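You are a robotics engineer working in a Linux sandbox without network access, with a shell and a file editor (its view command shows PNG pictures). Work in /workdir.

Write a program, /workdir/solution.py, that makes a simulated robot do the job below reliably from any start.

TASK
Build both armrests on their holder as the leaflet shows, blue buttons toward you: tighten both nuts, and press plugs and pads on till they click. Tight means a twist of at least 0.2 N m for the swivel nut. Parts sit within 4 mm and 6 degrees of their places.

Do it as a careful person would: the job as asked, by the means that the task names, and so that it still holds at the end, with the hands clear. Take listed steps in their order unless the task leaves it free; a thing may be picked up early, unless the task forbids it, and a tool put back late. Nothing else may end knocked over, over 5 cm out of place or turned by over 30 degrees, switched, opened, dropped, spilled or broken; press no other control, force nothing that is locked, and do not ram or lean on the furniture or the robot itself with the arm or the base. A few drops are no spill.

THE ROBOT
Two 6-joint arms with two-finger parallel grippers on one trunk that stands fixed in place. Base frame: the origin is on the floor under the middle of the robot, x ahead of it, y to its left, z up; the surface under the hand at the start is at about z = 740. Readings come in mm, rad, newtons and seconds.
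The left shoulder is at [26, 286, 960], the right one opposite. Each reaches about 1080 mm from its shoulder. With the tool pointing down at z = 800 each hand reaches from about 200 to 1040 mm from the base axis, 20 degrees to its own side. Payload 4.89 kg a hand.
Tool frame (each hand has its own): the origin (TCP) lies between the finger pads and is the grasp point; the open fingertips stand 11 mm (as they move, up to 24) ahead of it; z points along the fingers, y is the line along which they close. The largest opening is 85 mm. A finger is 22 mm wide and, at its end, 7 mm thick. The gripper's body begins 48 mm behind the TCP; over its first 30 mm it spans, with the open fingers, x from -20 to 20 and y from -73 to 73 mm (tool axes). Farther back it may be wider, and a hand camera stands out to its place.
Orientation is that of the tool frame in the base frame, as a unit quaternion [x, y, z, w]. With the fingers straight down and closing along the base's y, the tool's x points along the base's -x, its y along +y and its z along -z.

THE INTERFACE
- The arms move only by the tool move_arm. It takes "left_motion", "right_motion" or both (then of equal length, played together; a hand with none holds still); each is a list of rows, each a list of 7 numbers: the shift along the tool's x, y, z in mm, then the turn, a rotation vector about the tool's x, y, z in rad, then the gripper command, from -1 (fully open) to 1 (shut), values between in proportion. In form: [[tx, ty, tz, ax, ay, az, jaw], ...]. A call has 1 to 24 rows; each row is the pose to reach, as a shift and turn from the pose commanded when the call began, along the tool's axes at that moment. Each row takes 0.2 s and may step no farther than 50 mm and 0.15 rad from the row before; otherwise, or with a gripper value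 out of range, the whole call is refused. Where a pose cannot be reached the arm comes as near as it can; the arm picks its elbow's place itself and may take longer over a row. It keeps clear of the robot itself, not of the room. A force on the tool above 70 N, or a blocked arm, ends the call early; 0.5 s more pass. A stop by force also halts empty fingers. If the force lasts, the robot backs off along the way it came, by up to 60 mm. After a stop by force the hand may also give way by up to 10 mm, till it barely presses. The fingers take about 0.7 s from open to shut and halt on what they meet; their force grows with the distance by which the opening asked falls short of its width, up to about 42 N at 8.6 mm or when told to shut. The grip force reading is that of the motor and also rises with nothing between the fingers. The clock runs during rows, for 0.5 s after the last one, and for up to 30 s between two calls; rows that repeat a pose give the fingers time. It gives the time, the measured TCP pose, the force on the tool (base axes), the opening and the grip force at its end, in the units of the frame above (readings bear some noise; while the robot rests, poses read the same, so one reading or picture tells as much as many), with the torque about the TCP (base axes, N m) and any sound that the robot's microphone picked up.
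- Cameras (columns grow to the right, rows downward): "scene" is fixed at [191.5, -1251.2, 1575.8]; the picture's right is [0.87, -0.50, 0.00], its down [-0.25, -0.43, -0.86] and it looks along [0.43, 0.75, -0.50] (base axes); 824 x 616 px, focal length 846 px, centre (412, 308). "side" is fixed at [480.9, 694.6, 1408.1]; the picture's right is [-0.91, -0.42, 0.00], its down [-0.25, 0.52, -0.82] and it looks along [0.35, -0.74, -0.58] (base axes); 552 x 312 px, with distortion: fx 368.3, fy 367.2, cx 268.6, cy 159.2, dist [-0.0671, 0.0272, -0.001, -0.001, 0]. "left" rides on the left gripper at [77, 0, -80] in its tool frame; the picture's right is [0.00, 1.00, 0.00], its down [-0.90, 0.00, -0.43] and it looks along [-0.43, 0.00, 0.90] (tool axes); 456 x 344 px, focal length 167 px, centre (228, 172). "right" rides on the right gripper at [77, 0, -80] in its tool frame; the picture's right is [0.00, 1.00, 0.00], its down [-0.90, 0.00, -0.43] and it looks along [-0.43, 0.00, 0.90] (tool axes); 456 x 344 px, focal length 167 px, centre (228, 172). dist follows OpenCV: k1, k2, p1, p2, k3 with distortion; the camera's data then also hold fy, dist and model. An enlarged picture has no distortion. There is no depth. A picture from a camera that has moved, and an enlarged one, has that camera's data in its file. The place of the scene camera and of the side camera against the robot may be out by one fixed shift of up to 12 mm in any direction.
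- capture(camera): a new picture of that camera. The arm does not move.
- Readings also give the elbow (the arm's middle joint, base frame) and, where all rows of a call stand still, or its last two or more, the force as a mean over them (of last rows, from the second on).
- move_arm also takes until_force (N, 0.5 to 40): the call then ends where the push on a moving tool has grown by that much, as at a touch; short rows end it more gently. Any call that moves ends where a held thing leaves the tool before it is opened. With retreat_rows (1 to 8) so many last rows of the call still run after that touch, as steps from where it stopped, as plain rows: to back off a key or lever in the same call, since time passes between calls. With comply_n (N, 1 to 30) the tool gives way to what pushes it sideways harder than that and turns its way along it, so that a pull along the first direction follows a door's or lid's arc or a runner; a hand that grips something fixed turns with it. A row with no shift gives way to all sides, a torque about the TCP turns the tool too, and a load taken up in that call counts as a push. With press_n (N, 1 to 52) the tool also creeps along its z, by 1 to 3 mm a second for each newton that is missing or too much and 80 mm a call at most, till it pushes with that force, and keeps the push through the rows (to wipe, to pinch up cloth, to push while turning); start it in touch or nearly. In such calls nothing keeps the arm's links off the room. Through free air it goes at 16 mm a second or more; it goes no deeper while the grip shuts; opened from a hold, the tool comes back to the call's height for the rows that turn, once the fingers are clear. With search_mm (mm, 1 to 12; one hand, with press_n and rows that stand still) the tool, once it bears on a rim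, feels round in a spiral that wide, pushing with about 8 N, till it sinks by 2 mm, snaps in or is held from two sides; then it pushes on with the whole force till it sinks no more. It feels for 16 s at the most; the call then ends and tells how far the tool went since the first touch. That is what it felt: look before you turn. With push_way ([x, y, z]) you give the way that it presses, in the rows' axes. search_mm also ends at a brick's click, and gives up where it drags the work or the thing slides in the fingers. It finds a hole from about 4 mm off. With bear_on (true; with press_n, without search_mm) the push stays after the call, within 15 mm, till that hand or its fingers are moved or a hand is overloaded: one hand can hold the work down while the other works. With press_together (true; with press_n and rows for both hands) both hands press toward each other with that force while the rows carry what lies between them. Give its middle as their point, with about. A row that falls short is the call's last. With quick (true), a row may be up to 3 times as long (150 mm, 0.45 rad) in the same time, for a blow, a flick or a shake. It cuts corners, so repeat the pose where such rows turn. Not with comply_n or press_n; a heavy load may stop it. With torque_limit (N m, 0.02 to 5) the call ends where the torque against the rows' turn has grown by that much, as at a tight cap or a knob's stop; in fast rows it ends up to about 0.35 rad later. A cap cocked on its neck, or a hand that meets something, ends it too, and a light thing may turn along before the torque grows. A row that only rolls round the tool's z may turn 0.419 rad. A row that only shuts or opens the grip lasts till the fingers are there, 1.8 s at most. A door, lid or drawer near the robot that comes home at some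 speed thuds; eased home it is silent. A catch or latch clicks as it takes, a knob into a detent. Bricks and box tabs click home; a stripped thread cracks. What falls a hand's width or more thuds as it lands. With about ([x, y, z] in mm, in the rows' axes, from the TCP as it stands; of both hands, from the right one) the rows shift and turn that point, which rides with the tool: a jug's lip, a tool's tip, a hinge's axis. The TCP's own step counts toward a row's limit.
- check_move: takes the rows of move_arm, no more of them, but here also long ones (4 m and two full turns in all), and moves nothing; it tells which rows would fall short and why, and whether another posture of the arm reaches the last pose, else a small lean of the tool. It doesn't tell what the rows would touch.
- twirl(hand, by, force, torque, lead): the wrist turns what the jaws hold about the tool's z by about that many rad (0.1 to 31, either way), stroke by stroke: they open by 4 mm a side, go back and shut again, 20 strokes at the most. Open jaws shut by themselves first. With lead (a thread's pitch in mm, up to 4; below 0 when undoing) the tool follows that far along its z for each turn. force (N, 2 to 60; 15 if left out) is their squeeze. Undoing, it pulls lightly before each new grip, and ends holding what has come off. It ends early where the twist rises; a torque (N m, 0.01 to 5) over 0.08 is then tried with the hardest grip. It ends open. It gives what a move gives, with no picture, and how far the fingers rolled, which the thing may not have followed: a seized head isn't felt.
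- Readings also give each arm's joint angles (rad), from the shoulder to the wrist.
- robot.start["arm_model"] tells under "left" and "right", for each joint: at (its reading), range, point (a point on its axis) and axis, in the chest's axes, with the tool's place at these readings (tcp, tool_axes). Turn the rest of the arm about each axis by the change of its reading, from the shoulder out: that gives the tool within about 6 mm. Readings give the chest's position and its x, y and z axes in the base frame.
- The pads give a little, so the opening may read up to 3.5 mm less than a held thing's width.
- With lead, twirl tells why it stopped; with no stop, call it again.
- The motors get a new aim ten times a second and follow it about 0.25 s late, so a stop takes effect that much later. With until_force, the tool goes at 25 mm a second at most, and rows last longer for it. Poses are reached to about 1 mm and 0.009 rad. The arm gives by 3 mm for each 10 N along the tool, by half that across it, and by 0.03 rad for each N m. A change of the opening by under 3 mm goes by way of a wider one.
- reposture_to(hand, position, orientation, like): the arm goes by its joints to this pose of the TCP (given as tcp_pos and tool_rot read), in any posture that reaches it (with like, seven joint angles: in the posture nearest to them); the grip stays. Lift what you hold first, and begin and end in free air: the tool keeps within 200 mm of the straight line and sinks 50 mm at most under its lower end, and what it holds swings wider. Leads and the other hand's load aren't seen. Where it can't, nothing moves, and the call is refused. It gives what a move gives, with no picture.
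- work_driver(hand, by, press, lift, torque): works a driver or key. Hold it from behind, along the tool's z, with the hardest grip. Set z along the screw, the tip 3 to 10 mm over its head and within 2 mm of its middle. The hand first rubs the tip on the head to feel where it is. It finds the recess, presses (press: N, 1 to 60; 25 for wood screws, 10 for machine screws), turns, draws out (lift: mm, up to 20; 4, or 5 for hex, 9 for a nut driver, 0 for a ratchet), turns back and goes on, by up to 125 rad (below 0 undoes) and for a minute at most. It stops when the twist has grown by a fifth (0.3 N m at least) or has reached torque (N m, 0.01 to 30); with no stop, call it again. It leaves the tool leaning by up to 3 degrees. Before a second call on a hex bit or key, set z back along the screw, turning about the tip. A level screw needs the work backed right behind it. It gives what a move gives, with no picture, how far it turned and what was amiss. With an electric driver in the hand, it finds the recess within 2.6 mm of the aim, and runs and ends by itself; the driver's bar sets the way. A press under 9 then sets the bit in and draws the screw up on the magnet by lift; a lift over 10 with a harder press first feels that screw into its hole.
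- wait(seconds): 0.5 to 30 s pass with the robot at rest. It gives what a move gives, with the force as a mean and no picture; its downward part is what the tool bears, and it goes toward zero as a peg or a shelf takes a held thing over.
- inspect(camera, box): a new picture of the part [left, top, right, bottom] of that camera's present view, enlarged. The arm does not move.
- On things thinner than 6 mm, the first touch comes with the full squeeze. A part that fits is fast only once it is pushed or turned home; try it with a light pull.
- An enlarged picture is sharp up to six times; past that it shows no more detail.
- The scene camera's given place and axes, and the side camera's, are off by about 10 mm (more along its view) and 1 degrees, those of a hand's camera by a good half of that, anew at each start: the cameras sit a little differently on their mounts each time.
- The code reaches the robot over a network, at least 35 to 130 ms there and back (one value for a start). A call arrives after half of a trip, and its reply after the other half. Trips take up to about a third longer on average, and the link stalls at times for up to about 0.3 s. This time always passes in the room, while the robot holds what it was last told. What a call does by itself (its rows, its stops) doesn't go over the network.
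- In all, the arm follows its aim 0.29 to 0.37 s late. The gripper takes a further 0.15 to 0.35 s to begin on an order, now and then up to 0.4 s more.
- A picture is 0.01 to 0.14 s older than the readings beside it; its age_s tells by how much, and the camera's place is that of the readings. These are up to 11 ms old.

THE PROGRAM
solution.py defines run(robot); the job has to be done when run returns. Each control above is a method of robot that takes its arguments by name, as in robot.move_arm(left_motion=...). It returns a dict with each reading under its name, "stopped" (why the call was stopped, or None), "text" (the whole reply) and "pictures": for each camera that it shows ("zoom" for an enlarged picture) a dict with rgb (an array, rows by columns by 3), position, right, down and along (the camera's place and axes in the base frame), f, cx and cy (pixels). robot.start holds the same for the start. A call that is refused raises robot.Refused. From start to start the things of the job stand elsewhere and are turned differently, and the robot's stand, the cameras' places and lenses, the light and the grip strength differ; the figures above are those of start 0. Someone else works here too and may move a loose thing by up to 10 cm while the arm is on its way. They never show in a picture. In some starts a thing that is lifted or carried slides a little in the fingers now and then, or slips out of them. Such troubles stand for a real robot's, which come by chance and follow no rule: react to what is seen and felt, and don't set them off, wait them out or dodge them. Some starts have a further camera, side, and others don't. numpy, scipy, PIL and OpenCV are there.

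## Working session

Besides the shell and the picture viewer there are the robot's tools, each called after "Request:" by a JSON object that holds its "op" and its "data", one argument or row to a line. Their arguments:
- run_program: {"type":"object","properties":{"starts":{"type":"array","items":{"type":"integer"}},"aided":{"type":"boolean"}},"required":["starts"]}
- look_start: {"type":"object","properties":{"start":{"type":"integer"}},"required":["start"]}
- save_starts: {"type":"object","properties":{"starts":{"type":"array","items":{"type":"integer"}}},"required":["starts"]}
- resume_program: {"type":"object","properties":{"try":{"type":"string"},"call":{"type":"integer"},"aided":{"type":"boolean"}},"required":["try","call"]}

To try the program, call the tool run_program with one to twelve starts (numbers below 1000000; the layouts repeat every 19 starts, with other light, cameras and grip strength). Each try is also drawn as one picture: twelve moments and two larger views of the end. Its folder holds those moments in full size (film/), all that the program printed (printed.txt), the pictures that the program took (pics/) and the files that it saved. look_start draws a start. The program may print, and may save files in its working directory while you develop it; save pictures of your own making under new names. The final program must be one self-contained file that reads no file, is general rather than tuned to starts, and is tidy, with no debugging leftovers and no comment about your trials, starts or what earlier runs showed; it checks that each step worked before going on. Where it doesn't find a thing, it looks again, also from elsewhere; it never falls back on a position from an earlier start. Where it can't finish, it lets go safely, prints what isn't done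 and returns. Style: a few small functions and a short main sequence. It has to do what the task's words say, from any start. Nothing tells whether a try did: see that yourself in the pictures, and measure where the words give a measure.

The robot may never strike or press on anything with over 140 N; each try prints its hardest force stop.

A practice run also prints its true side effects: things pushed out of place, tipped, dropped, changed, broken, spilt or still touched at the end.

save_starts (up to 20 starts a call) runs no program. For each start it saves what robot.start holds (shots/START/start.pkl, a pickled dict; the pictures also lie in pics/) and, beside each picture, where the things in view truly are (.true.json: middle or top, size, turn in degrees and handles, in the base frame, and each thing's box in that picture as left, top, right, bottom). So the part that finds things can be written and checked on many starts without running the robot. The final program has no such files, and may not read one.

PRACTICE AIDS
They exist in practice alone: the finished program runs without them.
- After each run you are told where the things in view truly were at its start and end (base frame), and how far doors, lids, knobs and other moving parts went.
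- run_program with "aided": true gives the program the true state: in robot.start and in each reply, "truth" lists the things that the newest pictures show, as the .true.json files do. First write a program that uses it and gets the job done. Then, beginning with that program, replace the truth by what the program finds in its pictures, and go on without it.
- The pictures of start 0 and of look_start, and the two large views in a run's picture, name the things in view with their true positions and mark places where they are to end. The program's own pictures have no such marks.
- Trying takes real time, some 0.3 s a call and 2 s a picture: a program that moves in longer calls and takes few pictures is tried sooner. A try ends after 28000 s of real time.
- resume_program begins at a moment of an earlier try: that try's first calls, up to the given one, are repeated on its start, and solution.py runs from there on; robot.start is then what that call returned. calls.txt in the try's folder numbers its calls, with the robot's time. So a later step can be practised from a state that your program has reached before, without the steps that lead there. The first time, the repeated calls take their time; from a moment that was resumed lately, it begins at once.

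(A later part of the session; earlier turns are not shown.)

```bash
cd /workdir && cat src/f_plan.py src/g_bench.py
```

```text
# ---------------------------------------------------------------- planning

SLACK = 12.0


@dataclass
class Move:
    """A part's way to a goal. The tool's pose in the part's frame is pick at first, and grasp once it is squeezed."""
    cost: float
    side: int
    thing: Thing
    goal: np.ndarray
    pick: np.ndarray
    grasp: np.ndarray
    width: float

    def way(self, start, end, things):
        """The route of the tool while it holds the part, or None."""
        load = apply(inv(self.grasp), SHAPES[self.thing.name].skin)
        return route(self.side, start, end, self.width, [other for other in things if other is not self.thing], load)


def backed(T, share=1.0):
    """The pose from which the hand goes in to T, and to which it withdraws."""
    return raised(T, 25 * share) @ pose(z=-50 * share)


@lru_cache(None)
def grasps(name, fallen):
    """For each pinch of a part: its width, the tool's poses before and after the squeeze, and their costs."""
    kind, found = KINDS[name], []
    options = np.array(list(product((0, 180) if kind.turns == 1 else (0,), (-5, 5, *range(-180, 180, 10)),
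                                    (0, -7, 7, -14, 14), (1, 0.7, 0.45), (0, -4, 4, -7, 7) if fallen else (0,))))
    for rank, (x, z, turn, width, depth) in enumerate(kind.pinches):
        poses = np.array([[pose(x, 0, z, turn + yaw, 180 - lean, askew * k) @ pose(aside, 0, share * depth - fingertip(width))
                           for yaw, lean, askew, share, aside in options] for k in (1, 0)])
        found.append((width, *poses, 3 * rank + options[:, 2:] ** 2 @ [0.07, 0, 0.15] + 12 * (1 - options[:, 3])))
    return found


def alike(name, T):
    """All poses in which the part looks as it does at T."""
    return np.array([T @ pose(yaw=360 * k / KINDS[name].turns) for k in range(KINDS[name].turns)])


def visits(poses, rise):
    """Poses that the hand passes when it goes in to these and lifts from them."""
    return np.array([poses, raised(poses, rise), backed(poses, 0.4), backed(poses)])


def strain(side, poses, rise, cost, opening):
    """The costs of these tool poses, raised by how awkward they are; infinite where the arm can't take them."""
    lean, balls = np.degrees(np.arccos(-poses[..., 2, 2].clip(-1, 1))), hand_balls(round(opening))
    cost = np.where((lean < 76) & (np.abs(poses[..., 2, 1]) < 0.35), cost + 0.15 * lean, np.inf)
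    up = poses[cost < np.inf][:, 2]
    cost[cost < np.inf] += np.where((up[:, :3] @ balls[:, :3].T - balls[:, 3]).min(1) + up[:, 3] > TABLE + 0.8, 0, np.inf)
    spare, _, roll, _ = posture(side, visits(poses[cost < np.inf], rise))
    roll = np.abs(roll).max(0)
    cost[cost < np.inf] += np.where((spare.min(0) > 4) & (roll < 166), (roll / 120) ** 2, np.inf)
    return cost


def crowding(side, poses, rise, cost, opening, things):
    """The costs of these tool poses, raised by what stands near; infinite where the hand would touch something."""
    cost, possible = cost.copy(), cost < np.inf
    passed = np.r_[visits(poses[possible], rise), [within_reach(side, raised(poses[possible], up)) for up in (75, 130)]]
    room = gaps(side, passed.reshape(-1, 4, 4), opening, things).reshape(2 + len(things), len(passed), -1).min(1)
    cost[possible] += np.where(room.min(0) > 0.8, ((14 - room[1:]).clip(0) ** 2).sum(0) / 20, np.inf)
    return cost


def pinch_move(side, thing, pinch, goals, things, rise, limit):
    """The easiest move by this arm and pinch, if there is one that costs less than the limit."""
    width, before, after, cost = pinch
    others, best = [other for other in things if other is not thing], None
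    starts, distance = alike(thing.name, thing.T), norm(goals[:, :3, 3] - thing.middle, axis=1, keepdims=True)
    picks = starts[:, None] @ before
    lever = np.abs(np.cross(thing.middle - picks[..., :3, 3], picks[..., :3, 1])[..., 2])
    taking = strain(side, picks, 30, cost + 0.15 * lever, width + SLACK)
    keep = taking.min(0) < limit
    before, after, picks, taking = before[keep], after[keep], picks[:, keep], taking[:, keep]
    places = goals[:, None] @ after
    placing = strain(side, places, rise, 0.01 * (distance - distance.min()), width + SLACK)
    least = taking.min(0) + placing.min(0)
    for batch in np.array_split(least.argsort(), len(least) // 20 + 1):
        if not (least[batch] < limit).any():
            break
        first = crowding(side, picks[:, batch], 30, taking[:, batch], width + SLACK, things)
        hopeful = np.where(first.min(0) + placing[:, batch] < limit, placing[:, batch], np.inf)
        last = crowding(side, places[:, batch], rise, hopeful, width + SLACK, others)
        total = first.min(0) + last.min(0)
        if total.min() < limit:
            k, limit = total.argmin(), total.min()
            turn = inv(thing.T) @ starts[first[:, k].argmin()]
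            best = Move(limit, side, thing, goals[last[:, k].argmin()] @ inv(turn),
                        turn @ before[batch[k]], turn @ after[batch[k]], width)
    return best


def plan(thing, goals, things, failures, rise=20):
    """The easiest move of a part to one of the goals, coming down from that high; or None. Grips that failed cost more."""
    best = None
    for (width, before, after, cost), side in product(grasps(thing.name, not is_upright(thing.T)), (1, -1)):
        pinch = width, before, after, cost + 10 * failures[thing.name, side, width]
        move = pinch_move(side, thing, pinch, np.array(goals), things, rise, best.cost if best else np.inf)
        if move and move.way(thing.T @ move.pick, raised(move.goal, rise) @ move.grasp, things):
            best = move
    return best


def free_spots(thing, things, side):
    """Places on the table, near the part, that have room for it and for the hand of that side."""
    holder, radius = next(other for other in things if other.name == "holder"), SHAPES[thing.name].radius
    (near, right), (_, left) = WORKTOP + np.array([[1], [-1]]) * (radius + 30)
    spots = apply(holder.T, list(product(np.arange(near, 150, 25), np.arange(right, left, 25), [10])))
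    reach = norm(spots[:, :2] - [60, 420 * side], axis=1)
    cost = np.abs(norm(spots - thing.middle, axis=1) - 100) + 20 * (np.abs(reach - 630) - 170).clip(0)
    for other in things:
        if other is not thing:
            points = apply(other.T, SHAPES[other.name].skin)
            room = norm(spots[:, None, :2] - points[:, :2], axis=-1).min(1)
            tall = points[:, 2].max() > TABLE + 60 or other is holder
            cost += 10 * (max(radius + 35, 130 * tall) - room).clip(0) + 1e4 * (room < radius + 8)
    chosen = []
    for spot in spots[np.argsort(cost)[:(cost < 1e4).sum()]]:
        if len(chosen) < 3 and all(norm(spot - other) > 110 for other in chosen):
            chosen.append(spot)
    return [pose(*spot[:2]) for spot in chosen]


def restaging(thing, things, failures, side):
    """A move to a free spot within that side's reach. It stands the part upright or, failing that, turns it as far
    that way as the hand can; the last few mm may be left for it to fall."""
    name, spots, around = thing.name, free_spots(thing, things, side), range(0, 360, 30)
    wishes = [(UPRIGHT, range(-60, 61, 30), 0), (UPRIGHT, around, 0)]
    if not is_upright(thing.T):
        tilts = [angle for angle in (0, 45, 60, 75, 90) if angle == 0 or thing.T[2, 2] < -0.5]
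        wishes += [({(angle, 0), (0, angle)}, around, floor) for angle in tilts for floor in (0, 4, 9) if angle or floor]
    moves = (plan(thing, [spot @ pose(yaw=yaw) @ rest for spot, yaw, rest in product(spots, yaws, rests(name, tilts, 360, floor))],
                  things, failures) for tilts, yaws, floor in wishes if spots)
    return next(filter(None, moves), None)


def shoving(thing, things):
    """The arm's side and the tool's first and last pose for pushing a part, with shut fingers, to where it has more room."""
    skin, others = apply(thing.T, SHAPES[thing.name].skin), [other for other in things if other is not thing]
    tools = np.array([pose(z=3 + 11 * np.sin(np.radians(abs(lean))), yaw=yaw, pitch=180 - lean) @ pose(z=-fingertip(0))
                      for yaw in range(0, 360, 30) for lean in (-40, -20, 0, 20, 40, 55)])
    best, least = None, np.inf
    for length, heading in product((100, 50), range(0, 360, 20)):
        way = pose(yaw=heading)[:3, 0]
        end = thing.middle + (length - 10) * way
        if min(clearance(skin + k * way + [0, 0, 3], others) for k in range(10, length, 10)) < 0:
            continue
        behind = thing.middle + way * (((skin - thing.middle) @ way).min() - 14)
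        path = np.array([pose(*(behind + k * way)[:2], max(skin[:, 2].min(), TABLE)) @ tools for k in range(0, length + 1, 25)])
        for side in (1, -1):
            cost = 0.05 * abs(norm(end[:2] - [60, 420 * side]) - 560) - 0.4 * min(clearance(end[None] + [0, 0, 70], others), 200)
            cost = strain(side, path[-1], 30, strain(side, path[0], 30, np.full(len(tools), cost - length), 0), 0)
            for poses, obstacles in ((path[0], things), (path[-1], others)):
                cost = crowding(side, poses, 30, np.where(cost < least, cost, np.inf), 0, obstacles)
            for k in cost.argsort()[:5]:
                if cost[k] < least and gaps(side, path[:, k], 0, others).min() > 0.8:
                    best, least = (side, path[0, k], path[-1, k]), cost[k]
    return best


# ---------------------------------------------------------------- looking about

SPOTS = np.array([(x, y, 0) for k, y in enumerate(range(-520, 521, 260)) for x in (-260, -20, 220)[::(-1) ** k]])
SEARCH_ORDER = "pad", "sleeve", "column", "plate", "collar", "disc", "nut", "spacer", "latch", "plug"


class Bench:
    """The two arms, and what is known of the things on the table."""

    def __init__(self, robot):
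        self.arms = {1: Arm(robot, "left", 1), -1: Arm(robot, "right", -1)}
        self.fixed, self.loose, self.built = {}, [], {}
        self.vetted, self.fastened, self.failures = set(), set(), Counter()

    def things(self):
        return [*self.fixed.values(), *self.loose, *self.built.values()]

    def missing(self):
        return [name for name in SEARCH_ORDER if sum(thing.name == name for thing in self.things()) < 2]

    def due(self, name):
        """Which loose part of that name goes to which side."""
        parts = sorted((thing for thing in self.loose if thing.name == name), key=lambda thing: thing.middle[1])
        return dict(zip((side for side in (-1, 1) if (name, side) not in self.built), parts))

    def nearest_arm(self, point):
        return self.arms[1 if point[1] > 0 else -1]

    def ledges(self, point, radius):
        """The heights over the table of the faces on which a part may lie that close to the point."""
        near = [thing for thing in (self.fixed["holder"], *self.built.values())
                if norm((thing.middle - point)[:2]) < norm(SHAPES[thing.name].half[:2]) + radius]
        return sorted({0} | {round(thing.T[2, 3] + z - TABLE) for thing in near for z in SHAPES[thing.name].ledges})

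    def seat(self, name, side):
        """A part's place in the armrest of that side, lined up with its base as that was last seen."""
        kind, holder = KINDS[name], self.fixed["holder"].T
        base = inv(holder) @ self.built[kind.base, side].T if (kind.base, side) in self.built else pose(y=95 * side)
        yaw = np.degrees(np.arctan(base[1, 0] / base[0, 0])) + 180 * (name == "column" and side < 0)
        return holder @ pose(*base[:2, 3], kind.height, yaw) @ pose(x=kind.ahead)


def drive(bench, arm, goal):
    legs = route(arm.side, arm.aim, goal, arm.opening, bench.things())
    if not (legs and arm.follow(legs, rest=2)):
        raise Setback("the arm's way is not clear")


def parked(arm):
    return pose(420, 500 * arm.side, 1080, 0, 180)


def park(bench, arm):
    if norm(arm.aim - parked(arm)) > 10:
        drive(bench, arm, parked(arm))


def travel(bench, arm, goal, opening=None):
    """Takes an empty hand to the goal, once the other arm has made room."""
    park(bench, bench.arms[-arm.side])
    if opening is not None:
        arm.opening = min(arm.opening, opening)
    drive(bench, arm, goal)
    if opening is not None and opening > arm.opening:
        arm.grip(opening)


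def look(bench, arm, point, distance, radius, angles=((0, -10),)):
    """Views of the point from each (turn, lean) at which the hand has room."""
    views = []
    for angle in angles:
        goal = sight_pose(arm.side, point, distance, *angle)
        if gaps(arm.side, goal[None], arm.opening, bench.things()).min() > 15:
            travel(bench, arm, goal)
            views.append(arm.view(point, radius))
    return views


def calibrate(bench, arm, T):
    """Fits the camera's mount and the holder's pose together; gives that pose and a score."""
    views = look(bench, arm, T[:3, 3], 340, 140, ((0, 30, 5), (80, 0, 15), (0, -20, 15), (-80, 0, 10)))
    views += look(bench, arm, T[:3, 3], 600, 140, ((0, 10, 5),))

    def attempt(mount):
        def scene(x):
            for view in views:
                view.T = view.given @ mount @ pose(*x[:6])
            return [(view, SHAPES["holder"], T @ pose(*x[6:])) for view in views]

        x, score = refine(scene, (4, 4, 4, 1, 1, 1, 10, 10, 0.3, 3), (20, 14, 9, 6, 4, 2.5, 1.5, 1.5))
        return mount @ pose(*x[:6]), T @ pose(x[6], x[7], 0, x[9]), score

    arm.mount, T, score = max(map(attempt, (pose(), pose(7, 7), pose(7, -7), pose(-7, 7), pose(-7, -7))), key=lambda guess: guess[2])
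    return T, score


def find_holder(bench):
    """Finds the holder and calibrates both hand cameras on it."""
    turned = [pose(z=TABLE, yaw=yaw) for yaw in range(-90, 90, 5)]
    for x, y in ((800, -50), (800, 50), (750, -250), (750, 200), (600, -50)):
        arm = bench.nearest_arm((x, y))
        view, = look(bench, arm, np.array([x, y, TABLE]), 520, 220)
        guesses = [fit([view], "holder", T, (5, 5, 0, 3), (4, 3, 2, 1.5))
                   for T in candidates([view], "holder", turned, np.array([[x - 200.0, y - 250], [x + 200, y + 250]]), 5)]
        T, _ = max(guesses, key=lambda guess: guess[1] * (colour(view, "holder", guess[0])[2] > 0.06))
        T, score = calibrate(bench, arm, T)
        if score > 0.3:
            other, score = calibrate(bench, bench.arms[-arm.side], T)
            if score > 0.3 and norm(T - other) < 2.5:
                bench.fixed["holder"] = Thing("holder", between(T, other, 0.5))
                return
    raise Setback("the holder is not to be found")


def survey(bench, spots):
    """Views of spots on the table, which are given in the holder's frame."""
    points = apply(bench.fixed["holder"].T, spots)
    return [view for point in points for view in look(bench, bench.nearest_arm(point), point, 480, 200)]


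def explain(views, things):
    for view, thing in product(views, things):
        view.explain(thing)


def examine(bench, name, point):
    """Looks from three sides for a part that lies near the point in any way, and notes it if it is there."""
    shape, things = SHAPES[name], bench.things()
    span = max(45, 0.8 * shape.radius)
    views = look(bench, bench.nearest_arm(point), point, 300 + shape.radius, 10 + span + shape.radius, ((0, -10), (70, 20), (-70, 20)))
    explain(views, things)

    def rated(T, rise=0.0, tilt=0.0):
        seeing = [view for view in views if in_sight(view, apply(T, shape.middle), things)]
        if not seeing:
            return 0, T
        T, _ = fit(seeing, name, T, spread(name, T, 4, rise, tilt), (8, 5, 3, 2, 1.5, 1.5))
        score, skin = sum(likeness(view, name, T) for view in seeing) / max(len(seeing), 1.4), apply(T, shape.skin)
        return score - 0.04 * bool(tilt) - 0.1 * (min(skin[:, 2].min() - TABLE, clearance(skin, things)) < -3.5), T

    floors = [z for z in bench.ledges(point, span) if -20 < point[2] - TABLE - z < shape.radius + 15]
    guesses = [T for tilt, floor in product(UPRIGHT + KINDS[name].falls, floors) if views
               for T in candidates(views, name, rests(name, [tilt], 6, floor), point[:2] + [[-span], [span]], 2)]
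    guesses = sorted(map(rated, guesses), key=lambda guess: -guess[0])[:4]
    guesses += [rated(T, 8, 10) for _, T in guesses]
    guesses += [rated(twin, *free) for _, T in guesses for twin in twins(name, T) for free in ((), (8, 10))]
    score, T = max(guesses, key=lambda guess: guess[0], default=(0, None))
    if score > 0.22:
        bench.loose.append(Thing(name, T))


def take_stock(bench):
    """Surveys the table for the leaflet and the parts, which all stand upright at first."""
    views, holder = survey(bench, SPOTS), bench.fixed["holder"]
    explain(views, [holder])
    T, score = find_leaflet(views, holder)
    if score < 0.2:
        T, score = find_leaflet(views + survey(bench, np.array([(300, y, 0) for y in (-200, 0, 200)])), holder)
    bench.fixed["leaflet"] = Thing("leaflet", T)
    explain(views, [bench.fixed["leaflet"]])
    for name in SEARCH_ORDER:
        for T, score in search(views, name, UPRIGHT, holder.middle[:2] + WORKTOP)[:4]:
            if name in bench.missing() and score > 0.28 and not overlaps(Thing(name, T), bench.things()):
                bench.loose.append(Thing(name, T))
                explain(views, bench.loose[-1:])
    if bench.missing():
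        update(bench, survey(bench, SPOTS * [1, 0.85, 0] + [80, 130, 0]))


def update(bench, views, area=WORKTOP, floors=(0,)):
    """Forgets the parts that the views show to be gone, and searches the views for those that are missing."""
    for thing in list(bench.loose):
        others = [other for other in bench.things() if other is not thing]
        seeing = [view for view in views if view.holds(view.project(SHAPES[thing.name].skin, thing.T)).all()
                  and in_sight(view, thing.middle, others)]
        if seeing and judge(seeing, thing.name, thing.T)[1] < 0.17:
            bench.loose.remove(thing)
    explain(views, bench.things())
    for name, floor in product(bench.missing(), floors):
        if name in bench.missing():
            for T, score in search(views, name, UPRIGHT + KINDS[name].falls, bench.fixed["holder"].middle[:2] + area, floor)[:3]:
                thing = Thing(name, T)
                if name in bench.missing() and score > 0.17 and not overlaps(thing, [*bench.loose, *bench.built.values()]):
                    examine(bench, name, thing.middle)
        explain(views, bench.loose)


def search_armrests(bench):
    """Looks all round the armrests for parts that have fallen on them or on the holder."""
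    for side in (-1, 1):
        point = apply(bench.fixed["holder"].T, [0, 95 * side, 70])
        if bench.missing():
            floors = bench.ledges(point, 0)
            views = look(bench, bench.arms[side], point, 380, 170, ((0, -15), (75, 25), (0, 30), (-75, 25)))
            update(bench, views, np.array([[-150, -150], [150, 150]]) + [0, 95 * side], sorted({*floors[:3], *floors[-3:]}))


def look_again(bench, point):
    """Looks over the table round the point, then farther and from elsewhere as long as a part is missing."""
    here = apply(inv(bench.fixed["holder"].T), point) * [1, 1, 0]
    update(bench, survey(bench, np.array([here, *sorted(SPOTS, key=lambda spot: norm(spot - here))[:3]])))
    if norm(here) < 300:
        search_armrests(bench)
    for spots in (SPOTS, SPOTS * [1, 0.85, 0] + [80, 130, 0], SPOTS * [1, 0.85, 0] - [80, 130, 0]):
        if bench.missing():
            update(bench, survey(bench, spots))
    search_armrests(bench)
```

```bash
cd /workdir && cat src/h_job.py src/z_log.py
```

```text
# ---------------------------------------------------------------- handling parts

PECKS = [[(0, 0), (0, 0), (1.5, 0), (-1.5, 0)], [(0, 0), (0, 1.5), (0, -1.5), (2.5, 0), (-2.5, 0)],
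         [(0, 0), (1.6, 1.6), (-1.6, 1.6), (-1.6, -1.6), (1.6, -1.6)]]
SWINGS = [pose(5), pose(-5), pose(pitch=9), pose(pitch=-9), pose(pitch=20), pose(pitch=-20), pose(roll=6), pose(roll=-6)]
CLICKING = "plug", "pad"


def close_view(arm, name, T):
    return arm.view(apply(T, SHAPES[name].middle), max(45, 1.1 * SHAPES[name].radius + 12))


def lower(arm, goal, step, force):
    """Goes down to the goal or till the tool touches, and gives the height that is left."""
    arm.go(raised(goal, -2), step, until_force=force)
    return arm.T[2, 3] - goal[2, 3]


def line_up(arm, goal, point):
    """Repeats a move till the point, given in the tool's frame, is right over its aim."""
    for _ in range(5):
        if not arm.go(goal, 10, until_force=10) or norm((apply(arm.T, point) - apply(goal, point))[:2]) < 0.6:
            return


def holds(arm, move):
    return arm.opening == 0 and -5 < arm.width - move.width < 3


def check_hold(arm, move):
    if not holds(arm, move):
        raise Setback(f"the {move.thing.name} is not in the fingers")


def withdraw(arm, opening):
    arm.grip(opening)
    arm.go(within_reach(arm.side, backed(arm.aim)), 20)


def take(bench, move):
    """Looks closely at the part, and grips it."""
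    arm, thing = bench.arms[move.side], move.thing
    travel(bench, arm, backed(thing.T @ move.pick), move.width + SLACK)
    T, score = judge([close_view(arm, thing.name, thing.T)], thing.name, thing.T, 5, (16, 10, 6, 4, 2.5, 1.5, 1.5))
    if score < (0.11 if norm(T - thing.T) < 3 else 0.22):
        bench.loose.remove(thing)
        raise Setback(f"the {thing.name} is not where it was")
    thing.T, goal = T, T @ move.pick
    if gaps(arm.side, sweep(arm.side, arm.aim, goal), arm.opening, bench.things()).min() < -1.5:
        raise Setback(f"the hand has no room at the {thing.name}")
    arm.go(backed(goal, 0.4), 10, until_force=8)
    if not arm.go(goal, 3, until_force=8) and norm(arm.T[:3, 3] - goal[:3, 3]) > 3.5:
        raise Setback(f"the hand met something over the {thing.name}")
    move.grasp = move.grasp @ pose(*(inv(goal) @ arm.T)[:3, 3] * [1, 0, 1])
    arm.grip(0)
    check_hold(arm, move)


def carry(bench, move, goal):
    """Takes the held part to that pose."""
    arm = bench.arms[move.side]
    legs = move.way(arm.aim, goal @ move.grasp, bench.things())
    arrived = legs and arm.follow(legs, 25, rest=2)
    check_hold(arm, move)
    if not arrived:
        raise Setback(f"the way of the {move.thing.name} is not clear")


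def measure_grasp(arm, move, doubt=0.05):
    """Finds how the part sits in the fingers; that it slid or swung there is believed if it fits better by the doubt."""
    name, held = move.thing.name, inv(move.grasp)
    view = close_view(arm, name, arm.T @ held)

    def rated(start, sigma, handicap):
        x, score = refine(lambda x: [(view, SHAPES[name], arm.T @ pose(*x) @ start @ held)], sigma, (10, 6, 4, 2.5, 1.5, 1.5))
        return score - handicap, pose(*x) @ start

    slides = [pose(*-depth * arm.T[2, :3]) for depth in (0, 4, 8, 15, 24)]
    guesses = [rated(pose(), (1.5, 1, 0.15, 0.5, 0.2, 0.2), 0)]
    guesses += [rated(start, (4, 1, 4, 1, 6, 2), doubt) for start in SWINGS + slides]
    slip = max(guesses, key=lambda guess: guess[0])[1]
    move.grasp = inv(pose(y=-slip[1, 3]) @ slip @ held)


def set_down(bench, move, goal):
    arm = bench.arms[move.side]
    carry(bench, move, raised(goal, 20))
    measure_grasp(arm, move)
    arm.go(raised(goal, 8) @ move.grasp, 10, until_force=8)
    height = lower(arm, goal @ move.grasp, 2, 5)
    check_hold(arm, move)
    if height > 5 + 10 * (not is_upright(goal)):
        raise Setback(f"something lies under the {move.thing.name}")
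    withdraw(arm, move.width + SLACK)
    move.thing.T = goal


@contextmanager
def holding(bench, move):
    """Grips a part for what follows; after a setback it goes back to where it was, or counts as lost."""
    arm = bench.arms[move.side]
    try:
        take(bench, move)
        yield arm
    except Setback:
        bench.failures[move.thing.name, move.side, move.width] += 1
        if holds(arm, move):
            with suppress(Setback):
                set_down(bench, move, move.thing.T)
        if holds(arm, move):
            lower(arm, raised(arm.aim, TABLE - move.grasp[2, 3].clip(-5, 0) - arm.aim[2, 3]), 4, 6)
        if arm.opening == 0 and move.thing in bench.loose:
            bench.loose.remove(move.thing)
        withdraw(arm, max(arm.width, move.width) + SLACK * (arm.opening == 0))
        raise


def restage(bench, move):
    stood = stands(move.thing)
    with holding(bench, move):
        set_down(bench, move, move.goal)
    if not stood:
        bench.loose.remove(move.thing)
        examine(bench, move.thing.name, move.thing.middle)


def shove(bench, thing):
    """Pushes a part out of a place where no hand can grip it."""
    found = shoving(thing, bench.things())
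    if not found:
        raise Setback(f"the hands can't get at the {thing.name}")
    side, start, end = found
    arm = bench.arms[side]
    travel(bench, arm, backed(start), 0)
    if arm.go(backed(start, 0.4), 10, until_force=8) and arm.go(start, 3, until_force=8):
        arm.go(end, 5, until_force=12)
    pushed = (arm.T - start)[:3, 3] * [0.9, 0.9, 0]
    withdraw(arm, 0)
    bench.loose.remove(thing)
    examine(bench, thing.name, thing.middle + pushed)


def press(arm, force):
    """Presses straight down, and tells whether something clicked."""
    arm.play([arm.aim] * 8, press_n=force, push_way=(-arm.aim[2, :3]).tolist())
    return "snap" in arm.heard or "click" in arm.heard


def enter(arm, move, goal):
    """Brings the held part down on what is to take it, and tells whether it went on."""
    kind, tool = KINDS[move.thing.name], goal @ move.grasp
    mouth = kind.entry - kind.drop
    line_up(arm, raised(tool, mouth + 4), inv(move.grasp)[:3, 3])
    height = lower(arm, raised(tool, max(mouth - 6, 0)), 1.5, 5) + max(mouth - 6, 0)
    if move.thing.name == "plug":
        press(arm, 25)
        height = arm.T[2, 3] - tool[2, 3]
    check_hold(arm, move)
    if height > mouth - 3:
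        arm.go(raised(arm.aim, mouth + 4 - height), 10)
    return height <= mouth - 3


def slide_home(arm, move, goal):
    """Lowers a part that has gone on all the way, easing it where it sticks."""
    for turn in (0, 0, 1.5, -1.5, 3, -3):
        tool = goal @ pose(yaw=turn) @ move.grasp
        if arm.T[2, 3] - tool[2, 3] < 1.5 or lower(arm, tool, 4, 10) < 3:
            return True
        check_hold(arm, move)
        goal = pose(*(arm.T @ inv(move.grasp) - goal)[:2, 3].clip(-1, 1)) @ goal
    return False


def square_up(bench, arm, T):
    """Turns the held top of an armrest back within its play, till it is square with the holder."""
    local, axis = inv(bench.fixed["holder"].T) @ T, pose(*T[:3, 3])
    arm.go(axis @ pose(yaw=-np.degrees(np.arctan(local[1, 0] / local[0, 0]))) @ inv(axis) @ arm.aim, torque_limit=0.8)


def put_on(bench, move, side):
    """Takes a part to its seat, feels it on, and lets it go there."""
    name, kind = move.thing.name, KINDS[move.thing.name]
    over = raised(move.goal, kind.entry - kind.drop + 20)
    with holding(bench, move) as arm:
        for pecks, doubt in zip(PECKS, (0.05, 0.01, 0.03)):
            carry(bench, move, over)
            measure_grasp(arm, move, doubt)
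            arm.go(over @ move.grasp, 10)
            arm.heard = ""
            goal = next((goal for goal in (pose(*peck) @ move.goal for peck in pecks) if enter(arm, move, goal)), None)
            if goal is not None and (name in CLICKING or slide_home(arm, move, goal)):
                break
        else:
            raise Setback(f"the {name} does not go on")
        if name in CLICKING and any("snap" in arm.heard or press(arm, force) for force in (20, 30)):
            bench.fastened.add(move.thing)
        if name == "pad":
            square_up(bench, arm, move.goal)
        move.thing.T = raised(move.goal, -kind.drop)
        bench.loose.remove(move.thing)
        bench.built[name, side] = move.thing
        withdraw(arm, move.width + SLACK)


# ---------------------------------------------------------------- the job

def plan_step(bench, thing, side, things):
    kind = KINDS[thing.name]
    goals = alike(thing.name, raised(bench.seat(thing.name, side), kind.drop))
    return plan(thing, goals, things, bench.failures, kind.entry - kind.drop + 20)


def make_room(bench, name):
    """Sets aside parts that are awkward to fetch now, or that the growing armrests would box in."""
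    order, holder = list(KINDS), bench.fixed["holder"]
    for step, side in product(range(order.index(name), len(order)), (-1, 1)):
        thing = bench.due(order[step]).get(side)
        if thing and thing not in bench.vetted and (thing.name == name or norm(thing.middle - holder.middle) < 330):
            future = [*bench.fixed.values(), *(other for other in bench.loose if order.index(other.name) >= step)]
            future += [Thing(part, bench.seat(part, s)) for s in (1, -1) for part in order[:step + (s != side)]]
            move = plan_step(bench, thing, side, future)
            aside = (not move or move.cost > 23) and restaging(thing, bench.things(), bench.failures, side)
            if aside and (not move or aside.cost < move.cost):
                restage(bench, aside)
            elif move:
                bench.vetted.add(thing)


def set_aside(bench, things, side):
    """Takes the first of these parts that a hand can get at to a free spot; failing that, it pushes the first one."""
    move = next(filter(None, (restaging(thing, bench.things(), bench.failures, side) for thing in things)), None)
    if move:
        restage(bench, move)
    else:
        shove(bench, things[0])


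def next_move(bench, name, side):
    """The move that takes a part of that name to its seat, once fallen parts are stood up and nothing hinders it."""
    for _ in range(8):
        if bench.missing():
            raise Setback(f"a {bench.missing()[0]} is missing")
        fallen = [thing for thing in bench.loose if not stands(thing)]
        if fallen:
            set_aside(bench, fallen[:1], bench.nearest_arm(fallen[0].middle).side)
            continue
        make_room(bench, name)
        part = bench.due(name)[side]
        move = plan_step(bench, part, side, bench.things())
        if move:
            return move
        near = [thing for thing in bench.loose if norm(thing.middle - part.middle) < SHAPES[thing.name].radius + 90]
        set_aside(bench, sorted(near, key=lambda thing: norm(thing.middle - part.middle)), side)
    raise Setback(f"the {name} is still out of reach")


def from_on_top(side, point):
    """The tool's pose that points straight down at the point, with the wrist in the middle of its range."""
    T = pose(*point, 0, 180)
    return pose(*point, posture(side, T)[1], 180)


def press_home(bench, thing, side):
    arm = bench.arms[side]
    goal = from_on_top(side, thing.middle + [0, 0, SHAPES[thing.name].half[2] + fingertip(0)])
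    travel(bench, arm, raised(goal, 30), 0)
    arm.heard = ""
    height = lower(arm, goal, 2, 5)
    clicked = press(arm, 35)
    withdraw(arm, 20)
    if not clicked and height > 1.5:
        raise Setback(f"the {thing.name} does not click")


def tighten(bench, thing, side):
    arm = bench.arms[side]
    goal = from_on_top(side, thing.T[:3, 3] + [0, 0, 3.5 + fingertip(25.5)])
    travel(bench, arm, raised(goal, 30), 40)
    line_up(arm, raised(goal, 12), np.zeros(3))
    lower(arm, raised(goal, 2), 3, 8)
    for _ in range(6):
        stopped = arm.read(arm.robot.twirl(hand=arm.name, by=31, torque=0.35, lead=1.25))["stopped"] or ""
        arm.aim = arm.T
        if stopped:
            break
    withdraw(arm, 42)
    slipped_at = re.search(r"slip, at about ([\d.]+) N m", stopped)
    tight = "rose to the torque" in stopped or (slipped_at and float(slipped_at[1]) > 0.25)
    thing.T = raised(bench.seat("nut", side), -6.5 if tight else -3.5)
    if not tight:
        raise Setback("the nut is not tight yet")


def inspect(bench, name, side, least=0.1):
    """Checks that a part sits in its place, and measures what the next part is lined up with."""
    order, thing = list(KINDS), bench.built[name, side]
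    base = thing if name == order[-1] else bench.built[KINDS[order[order.index(name) + 1]].base, side]
    big = max(thing, base, key=lambda part: SHAPES[part.name].radius)
    radius, reaches = SHAPES[big.name].radius, (10, 6, 4, 2.5, 1.5, 1.5)

    def refit(part, rise):
        starts = pose(), pose(4), pose(-4), pose(z=rise), pose(z=-rise)
        return max((fit(views, part.name, start @ part.T, spread(part.name, part.T, 4, rise), reaches) for start in starts),
                   key=lambda guess: guess[1])[0]

    for distance, angles in ((200, ((60, 20), (-60, 20))), (280, ((0, 30), (80, 15), (-80, 15)))):
        views = look(bench, bench.arms[side], big.middle, distance + radius, max(45, radius + 10), angles)
        if len(views) > 1:
            T = refit(thing, 4)
            off, score = twist(inv(thing.T) @ T), np.mean([likeness(view, name, T) for view in views])
            if score > least and norm(off[:2]) < 7 and abs(off[2]) < 4.5 and abs(off[5]) < 0.2:
                base.T = refit(base, 0)
                return
    del bench.built[name, side]
    examine(bench, name, thing.middle)
    raise Setback(f"the {name} is not in its place")


def build(bench, name, side):
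    """One step of the leaflet for one armrest; it takes up again where a setback left it."""
    if (name, side) not in bench.built:
        put_on(bench, next_move(bench, name, side), side)
    inspect(bench, name, side)
    thing = bench.built[name, side]
    if name in (*CLICKING, "nut") and thing not in bench.fastened:
        (tighten if name == "nut" else press_home)(bench, thing, side)
        bench.fastened.add(thing)
        inspect(bench, name, side)


def take_bearings(bench, name, side):
    """Finds out how things stand after a setback; a part that was lost over its seat may have fallen into it."""
    point = max(bench.arms.values(), key=lambda arm: norm(arm.T - parked(arm))).T[:3, 3]
    seat = bench.seat(name, side)
    if name in bench.missing() and (name, side) not in bench.built and norm((point - seat[:3, 3])[:2]) < 130:
        bench.built[name, side] = Thing(name, seat)
        with suppress(Setback):
            inspect(bench, name, side, least=0.17)
    look_again(bench, point)


def persist(bench, name, side):
    for attempt in range(10):
        try:
            if attempt:
                take_bearings(bench, name, side)
                if bench.missing():
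                    break
            return build(bench, name, side)
        except Setback as setback:
            print(f"Looking again: {setback}.")
    raise Setback(f"a {bench.missing()[0]} is not to be found" if bench.missing() else f"the {name} has failed too often")


def run(robot):
    bench = Bench(robot)
    steps = [(name, side) for name in KINDS for side in (-1, 1)]
    try:
        find_holder(bench)
        take_stock(bench)
        while steps:
            persist(bench, *steps[0])
            steps.pop(0)
    except Setback as setback:
        print(f"Stopped: {setback}. Not done:", ", ".join(f"{bench.arms[side].name} {name}" for name, side in steps))
    for arm in bench.arms.values():
        with suppress(Setback):
            park(bench, arm)


import pickle, time, traceback, builtins
np.set_printoptions(precision=1,suppress=True,linewidth=200)
OUT=[]; LAST=[None]; CAP=[2900]; NOW=[0.0,0]; LOG=open('log.txt','w'); BENCH=[]; SHORT=[]
def log(*a): builtins.print(f'{NOW[0]:.0f}#{NOW[1]}',*a,file=LOG,flush=True)
def print(*a): log('!!',*a); SHORT.append(f'{NOW[0]:.0f} '+' '.join(map(str,a))[:150])
def six(T): return np.r_[T[:3,3],Rotation.from_matrix(T[:3,:3]).as_euler('ZYX',degrees=True)]
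_view,_read=Arm.view,Arm.read
def _v(self,point,radius):
    v=_view(self,point,radius); NOW[1]+=1; v.n=len(OUT)
    OUT.append(dict(arm=self.name,tag=traceback.extract_stack(limit=4)[0].name,t=NOW[0],rgb=v.rgb,position=v.given[:3,3],right=v.given[:3,0],down=v.given[:3,1],along=v.given[:3,2],f=v.focal,cx=v.centre[0]+.5,cy=v.centre[1]+.5,mount=self.mount,tool=self.T,width=self.width,fits=[]))
    return v
def _r(self,r):
    if r['t']>CAP[0]: raise RuntimeError('time cap')
    NOW[0]=r['t']; NOW[1]+=hasattr(self,'aim'); _read(self,r); self.r=r
    extra=[l for l in r['text'].split('\n') if l.startswith(('heard','fingers'))]
    st=r.get('stopped') or ''
    if extra or (st and 'as much as was asked' not in st): log('   ',self.name,self.T[:3,3],'w',self.width,st[:170],extra,r.get('stops so far',''))
    return r
Arm.view,Arm.read=_v,_r
def wrap(name,before=None,after=None):
    f=globals()[name]
    def g(*a,**k):
        b=before(*a,**k) if before else None
        r=f(*a,**k)
        if after: after(r,b,*a,**k)
        return r
    globals()[name]=g
def lean(T): return round(np.degrees(np.arccos(-T[2,2].clip(-1,1))))
def mv(m): return f'{m.thing.name} arm{m.side} cost {m.cost:.0f} w{m.width} L{lean(m.thing.T@m.grasp)}/{lean(m.goal@m.grasp)} from {six(m.thing.T)} to {six(m.goal)}'
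def note(views,name,T):
    for v in views: OUT[v.n]['fits']=[f for f in OUT[v.n]['fits'] if f[0]!=name][-5:]+[(name,T)]
def caller(): return [s.name for s in traceback.extract_stack(limit=6) if s.name not in('g','caller','<lambda>')]
wrap('calibrate',after=lambda r,b,bench,arm,T:(BENCH.append(bench),log('cal',arm.name,six(r[0])[:4],round(r[1],2),six(arm.mount))))
wrap('build',lambda bench,n,s:log('==',n,s,f'cpu {time.process_time():.0f}'))
wrap('put_on',lambda bench,m,s:log('put_on',mv(m)))
wrap('restage',lambda bench,m:log('restage',mv(m)))
wrap('take',after=lambda r,b,bench,m:log('  took w',bench.arms[m.side].width,bench.arms[m.side].r[bench.arms[m.side].name+'_finger_force']))
wrap('judge',after=lambda r,b,views,name,T,*a:(note(views,name,r[0]),log('  close',views[0].n,six(inv(T)@r[0])[:4],round(r[1],2))) if a else None)
wrap('measure_grasp',lambda arm,m,*a:m.grasp,lambda r,b,arm,m,*a:(OUT[-1]['fits'].append((m.thing.name,arm.T@inv(m.grasp))),log('  held',len(OUT)-1,six(inv(m.grasp)@b))))
wrap('enter',after=lambda r,b,arm,m,goal:log('  enter',r,(goal-m.goal)[:2,3],'at',six(pose(*-m.goal[:3,3])@arm.T@inv(m.grasp)@inv(m.goal)@pose(*m.goal[:3,3])),'F',arm.force))
wrap('lower',after=lambda r,b,arm,goal,*a:log('    lower',round(r,1),(arm.T-goal)[:2,3],'F',arm.force,'stop' if arm.r['stopped'] else ''))
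wrap('press',after=lambda r,b,arm,f:log('    press',f,r,arm.T[:3,3],'F',arm.force))
wrap('square_up',lambda b,arm,T:arm.T,lambda r,b,bench,arm,T:log('  square',six(arm.T@inv(b))[3:],arm.r[arm.name+'_ft_torque']))
wrap('likeness',after=lambda r,b,view,name,T:(note([view],name,T),log('  seen',view.n,name,six(T)[:4],round(r,2))) if 'inspect' in caller()[-2:] else None)
wrap('inspect',after=lambda r,b,bench,name,side,**k:log('  inspected',name,k or ''))
def truth(name):
    r=LAST[0]
    return [(np.round(t['centre']).tolist(),np.round(t.get('size',0)).tolist()) for t in r.get('truth',[]) if t['name'].endswith(name)] if r else ''
def _ex(r,b,bench,name,point):
    new=bench.loose[b:]
    for t in new:
        for o in OUT[-3:]: o['fits'].append((name,t.T))
    log('  examine',len(OUT)-3,name,point.round(),[(six(t.T),t.middle.round()) for t in new],f'cpu {time.process_time():.0f}',truth(name))
wrap('examine',lambda bench,*a:len(bench.loose),_ex)
wrap('take_stock',after=lambda r,b,bench:log('stock missing',bench.missing(),list(bench.fixed)))
wrap('update',after=lambda r,b,bench,views,*a:log('update',views and views[0].n,len(views),a[1:],'missing',bench.missing(),f'cpu {time.process_time():.0f}'))
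wrap('search',after=lambda r,b,views,name,tilts,*a:log('    search',name,a[1:],[(apply(T,SHAPES[name].middle).round().tolist(),round(s,2)) for T,s in r[:3]]) if len(tilts)>1 else None)
wrap('shoving',after=lambda r,b,thing,things:log('shove',thing.name,thing.middle,r and (r[0],six(r[1]),r[2][:3,3])))
_run=run
def run(robot):
    _i=robot.inspect
    def _insp(**k): LAST[0]=_i(**k); return LAST[0]
    class R:
        inspect=staticmethod(_insp)
        def __getattr__(s,n): return getattr(robot0,n)
    robot0,robot=robot,R()
    try: _run(robot)
    except Exception: log(traceback.format_exc()); SHORT.append(traceback.format_exc()[-600:])
    finally:
        log('end',f'cpu {time.process_time():.0f}')
        pickle.dump(OUT,open('views.pkl','wb')); builtins.print('\n'.join(SHORT[-8:]))
```

```bash
cd /workdir && cat dev/plan2.py; ls shots | tr '\n' ' '; diff <(cat final.py src/z_log.py src/z_drop.py) solution.py && echo same
```

```text
exec(open('/workdir/dev/load.py').read())
def desc(m):
    a,b=m.thing.T@m.grasp,m.goal@m.grasp
    return f"{m.thing.name[:4]}{m.cost:.0f}(w{m.width:.0f} L{np.degrees(np.arccos(-a[2,2])):.0f}/{np.degrees(np.arccos(-b[2,2].clip(-1,1))):.0f})"
def restage(bench,m):
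    global line
    line+=' >'+desc(m)+str(m.goal[:2,3].round()); m.thing.T=m.goal
_plan=plan
def plan(thing,*a):
    t=time.process_time(); m=_plan(thing,*a)
    if os.environ.get("V"): print(thing.name,thing.middle,len(a[0]),m and desc(m),round(time.process_time()-t,1),flush=True)
    return m
def mkbench(lay):
    things=[Thing(n,T) for n,T in pickle.load(open(f'/workdir/dev/found{lay}.pkl','rb'))]; things[0].T[2,3]=TABLE
    b=Bench.__new__(Bench); b.fixed={t.name:t for t in things[:2]}; b.loose=things[2:]; b.built={}; b.vetted=set(); return b
if __name__=='__main__':
  for lay in map(int,sys.argv[1:]):
    t0=time.process_time(); b=mkbench(lay); line=''
    for name in KINDS:
        for side in (-1,1):
            make_room(b,name)
            try: m=next_move(b,name,side); th=m.thing
            except Setback: line+=f' NONE {name}{side}'; th=[t for t in b.loose if t.name==name][0]; m=None
            if m and (m.cost>20 or m.width==8): line+=' '+desc(m)
            if m and m.side!=side: line+=' x'+name[:3]
            b.loose.remove(th); th.T=b.seat(name,side); b.built[name,side]=th
    print(lay,line,f'{time.process_time()-t0:.0f}s',flush=True)
0 1 10 11 12 13 14 15 16 17 18 19 2 20 3 30 38 4 5 6 7 8 9 same
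```

```bash
cd /workdir && sed -i 's/b.vetted=set(); return b/b.vetted=set(); b.failures=Counter(); return b/; s/^            make_room(b,name)$//' dev/plan2.py && ls dev/found*.pkl | wc -l && export OMP_NUM_THREADS=1 OPENBLAS_NUM_THREADS=1 && (timeout 550 python dev/plan2.py 0 1 2 3 4 5 6 7 8 9 > /tmp/p2a.txt 2>&1 & timeout 550 python dev/plan2.py 10 11 12 13 14 15 16 17 18 > /tmp/p2b.txt 2>&1; wait); cat /tmp/p2a.txt /tmp/p2b.txt
```

```text
19
0  >pad5(w58 L0/0)[ 554. -197.] slee19(w8 L0/0) xdis plat23(w48 L5/5) 37s
1  >pad11(w58 L0/0)[ 653. -496.] >pad11(w58 L0/0)[529. 479.] xlat 28s
2  >pad11(w58 L0/0)[ 478. -174.] >pad8(w58 L0/0)[477.   1.] xcol >plat24(w48 L20/20)[794. 120.] xpad 44s
3  >latc11(w16 L0/0)[711. 211.] >pad28(w58 L10/10)[578. -72.] >slee15(w46 L30/30)[ 756. -544.] 31s
4  >pad5(w58 L0/0)[ 479. -397.] xcol xcol >disc16(w40 L20/20)[ 841. -359.] xdis 37s
5  >latc14(w16 L20/20)[ 763. -313.] >spac7(w22 L5/5)[707. 207.] >nut27(w26 L30/30)[ 610. -166.] >pad12(w58 L0/0)[ 555. -421.] xcol latc23(w16 L10/10) >spac16(w22 L10/10)[ 858. -368.] xnut 60s
6  >latc17(w16 L5/5)[ 561. -139.] >pad7(w58 L0/0)[528. 478.] coll21(w58 L10/10) xplu xplu >disc16(w40 L20/20)[ 840. -410.] 41s
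7  >spac19(w22 L20/20)[857. 356.] pad20(w58 L5/5) 40s
8  >spac6(w22 L0/0)[ 557. -145.] >nut5(w26 L0/0)[ 660. -317.] >pad5(w58 L0/0)[ 506. -573.] xcol xplu >slee12(w46 L20/20)[ 834. -544.] xdis xspa 47s
9  >spac7(w22 L0/0)[557. -18.] >pad6(w58 L0/0)[ 554. -521.] >pad11(w58 L0/0)[479. 129.] xcol xplu 54s
10  >latc18(w16 L0/0)[562.  86.] >pad5(w58 L0/0)[528. 478.] xcol plug20(w23 L30/30) xlat xlat 33s
11  >latc14(w16 L0/0)[ 762. -314.] >spac6(w22 L0/0)[ 657. -169.] >pad27(w58 L40/40)[ 855. -547.] >pad9(w58 L5/5)[627. 328.] >slee21(w46 L30/30)[ 857. -369.] >slee37(w8 L60/60)[855. 381.] 31s
12  >coll13(w34 L20/20)[651. -49.] >latc16(w16 L5/5)[662. 112.] >pad11(w58 L0/0)[729. 254.] >slee16(w46 L30/30)[ 706. -368.] >spac19(w22 L20/20)[ 856. -393.] 32s
Traceback (most recent call last):
  File "/workdir/dev/plan2.py", line 22, in <module>
    try: m=next_move(b,name,side); th=m.thing
           ~~~~~~~~~^^^^^^^^^^^^^
  File "<string>", line 1244, in next_move
  File "<string>", line 1226, in set_aside
  File "<string>", line 1123, in shove
AttributeError: 'Bench' object has no attribute 'arms'
```

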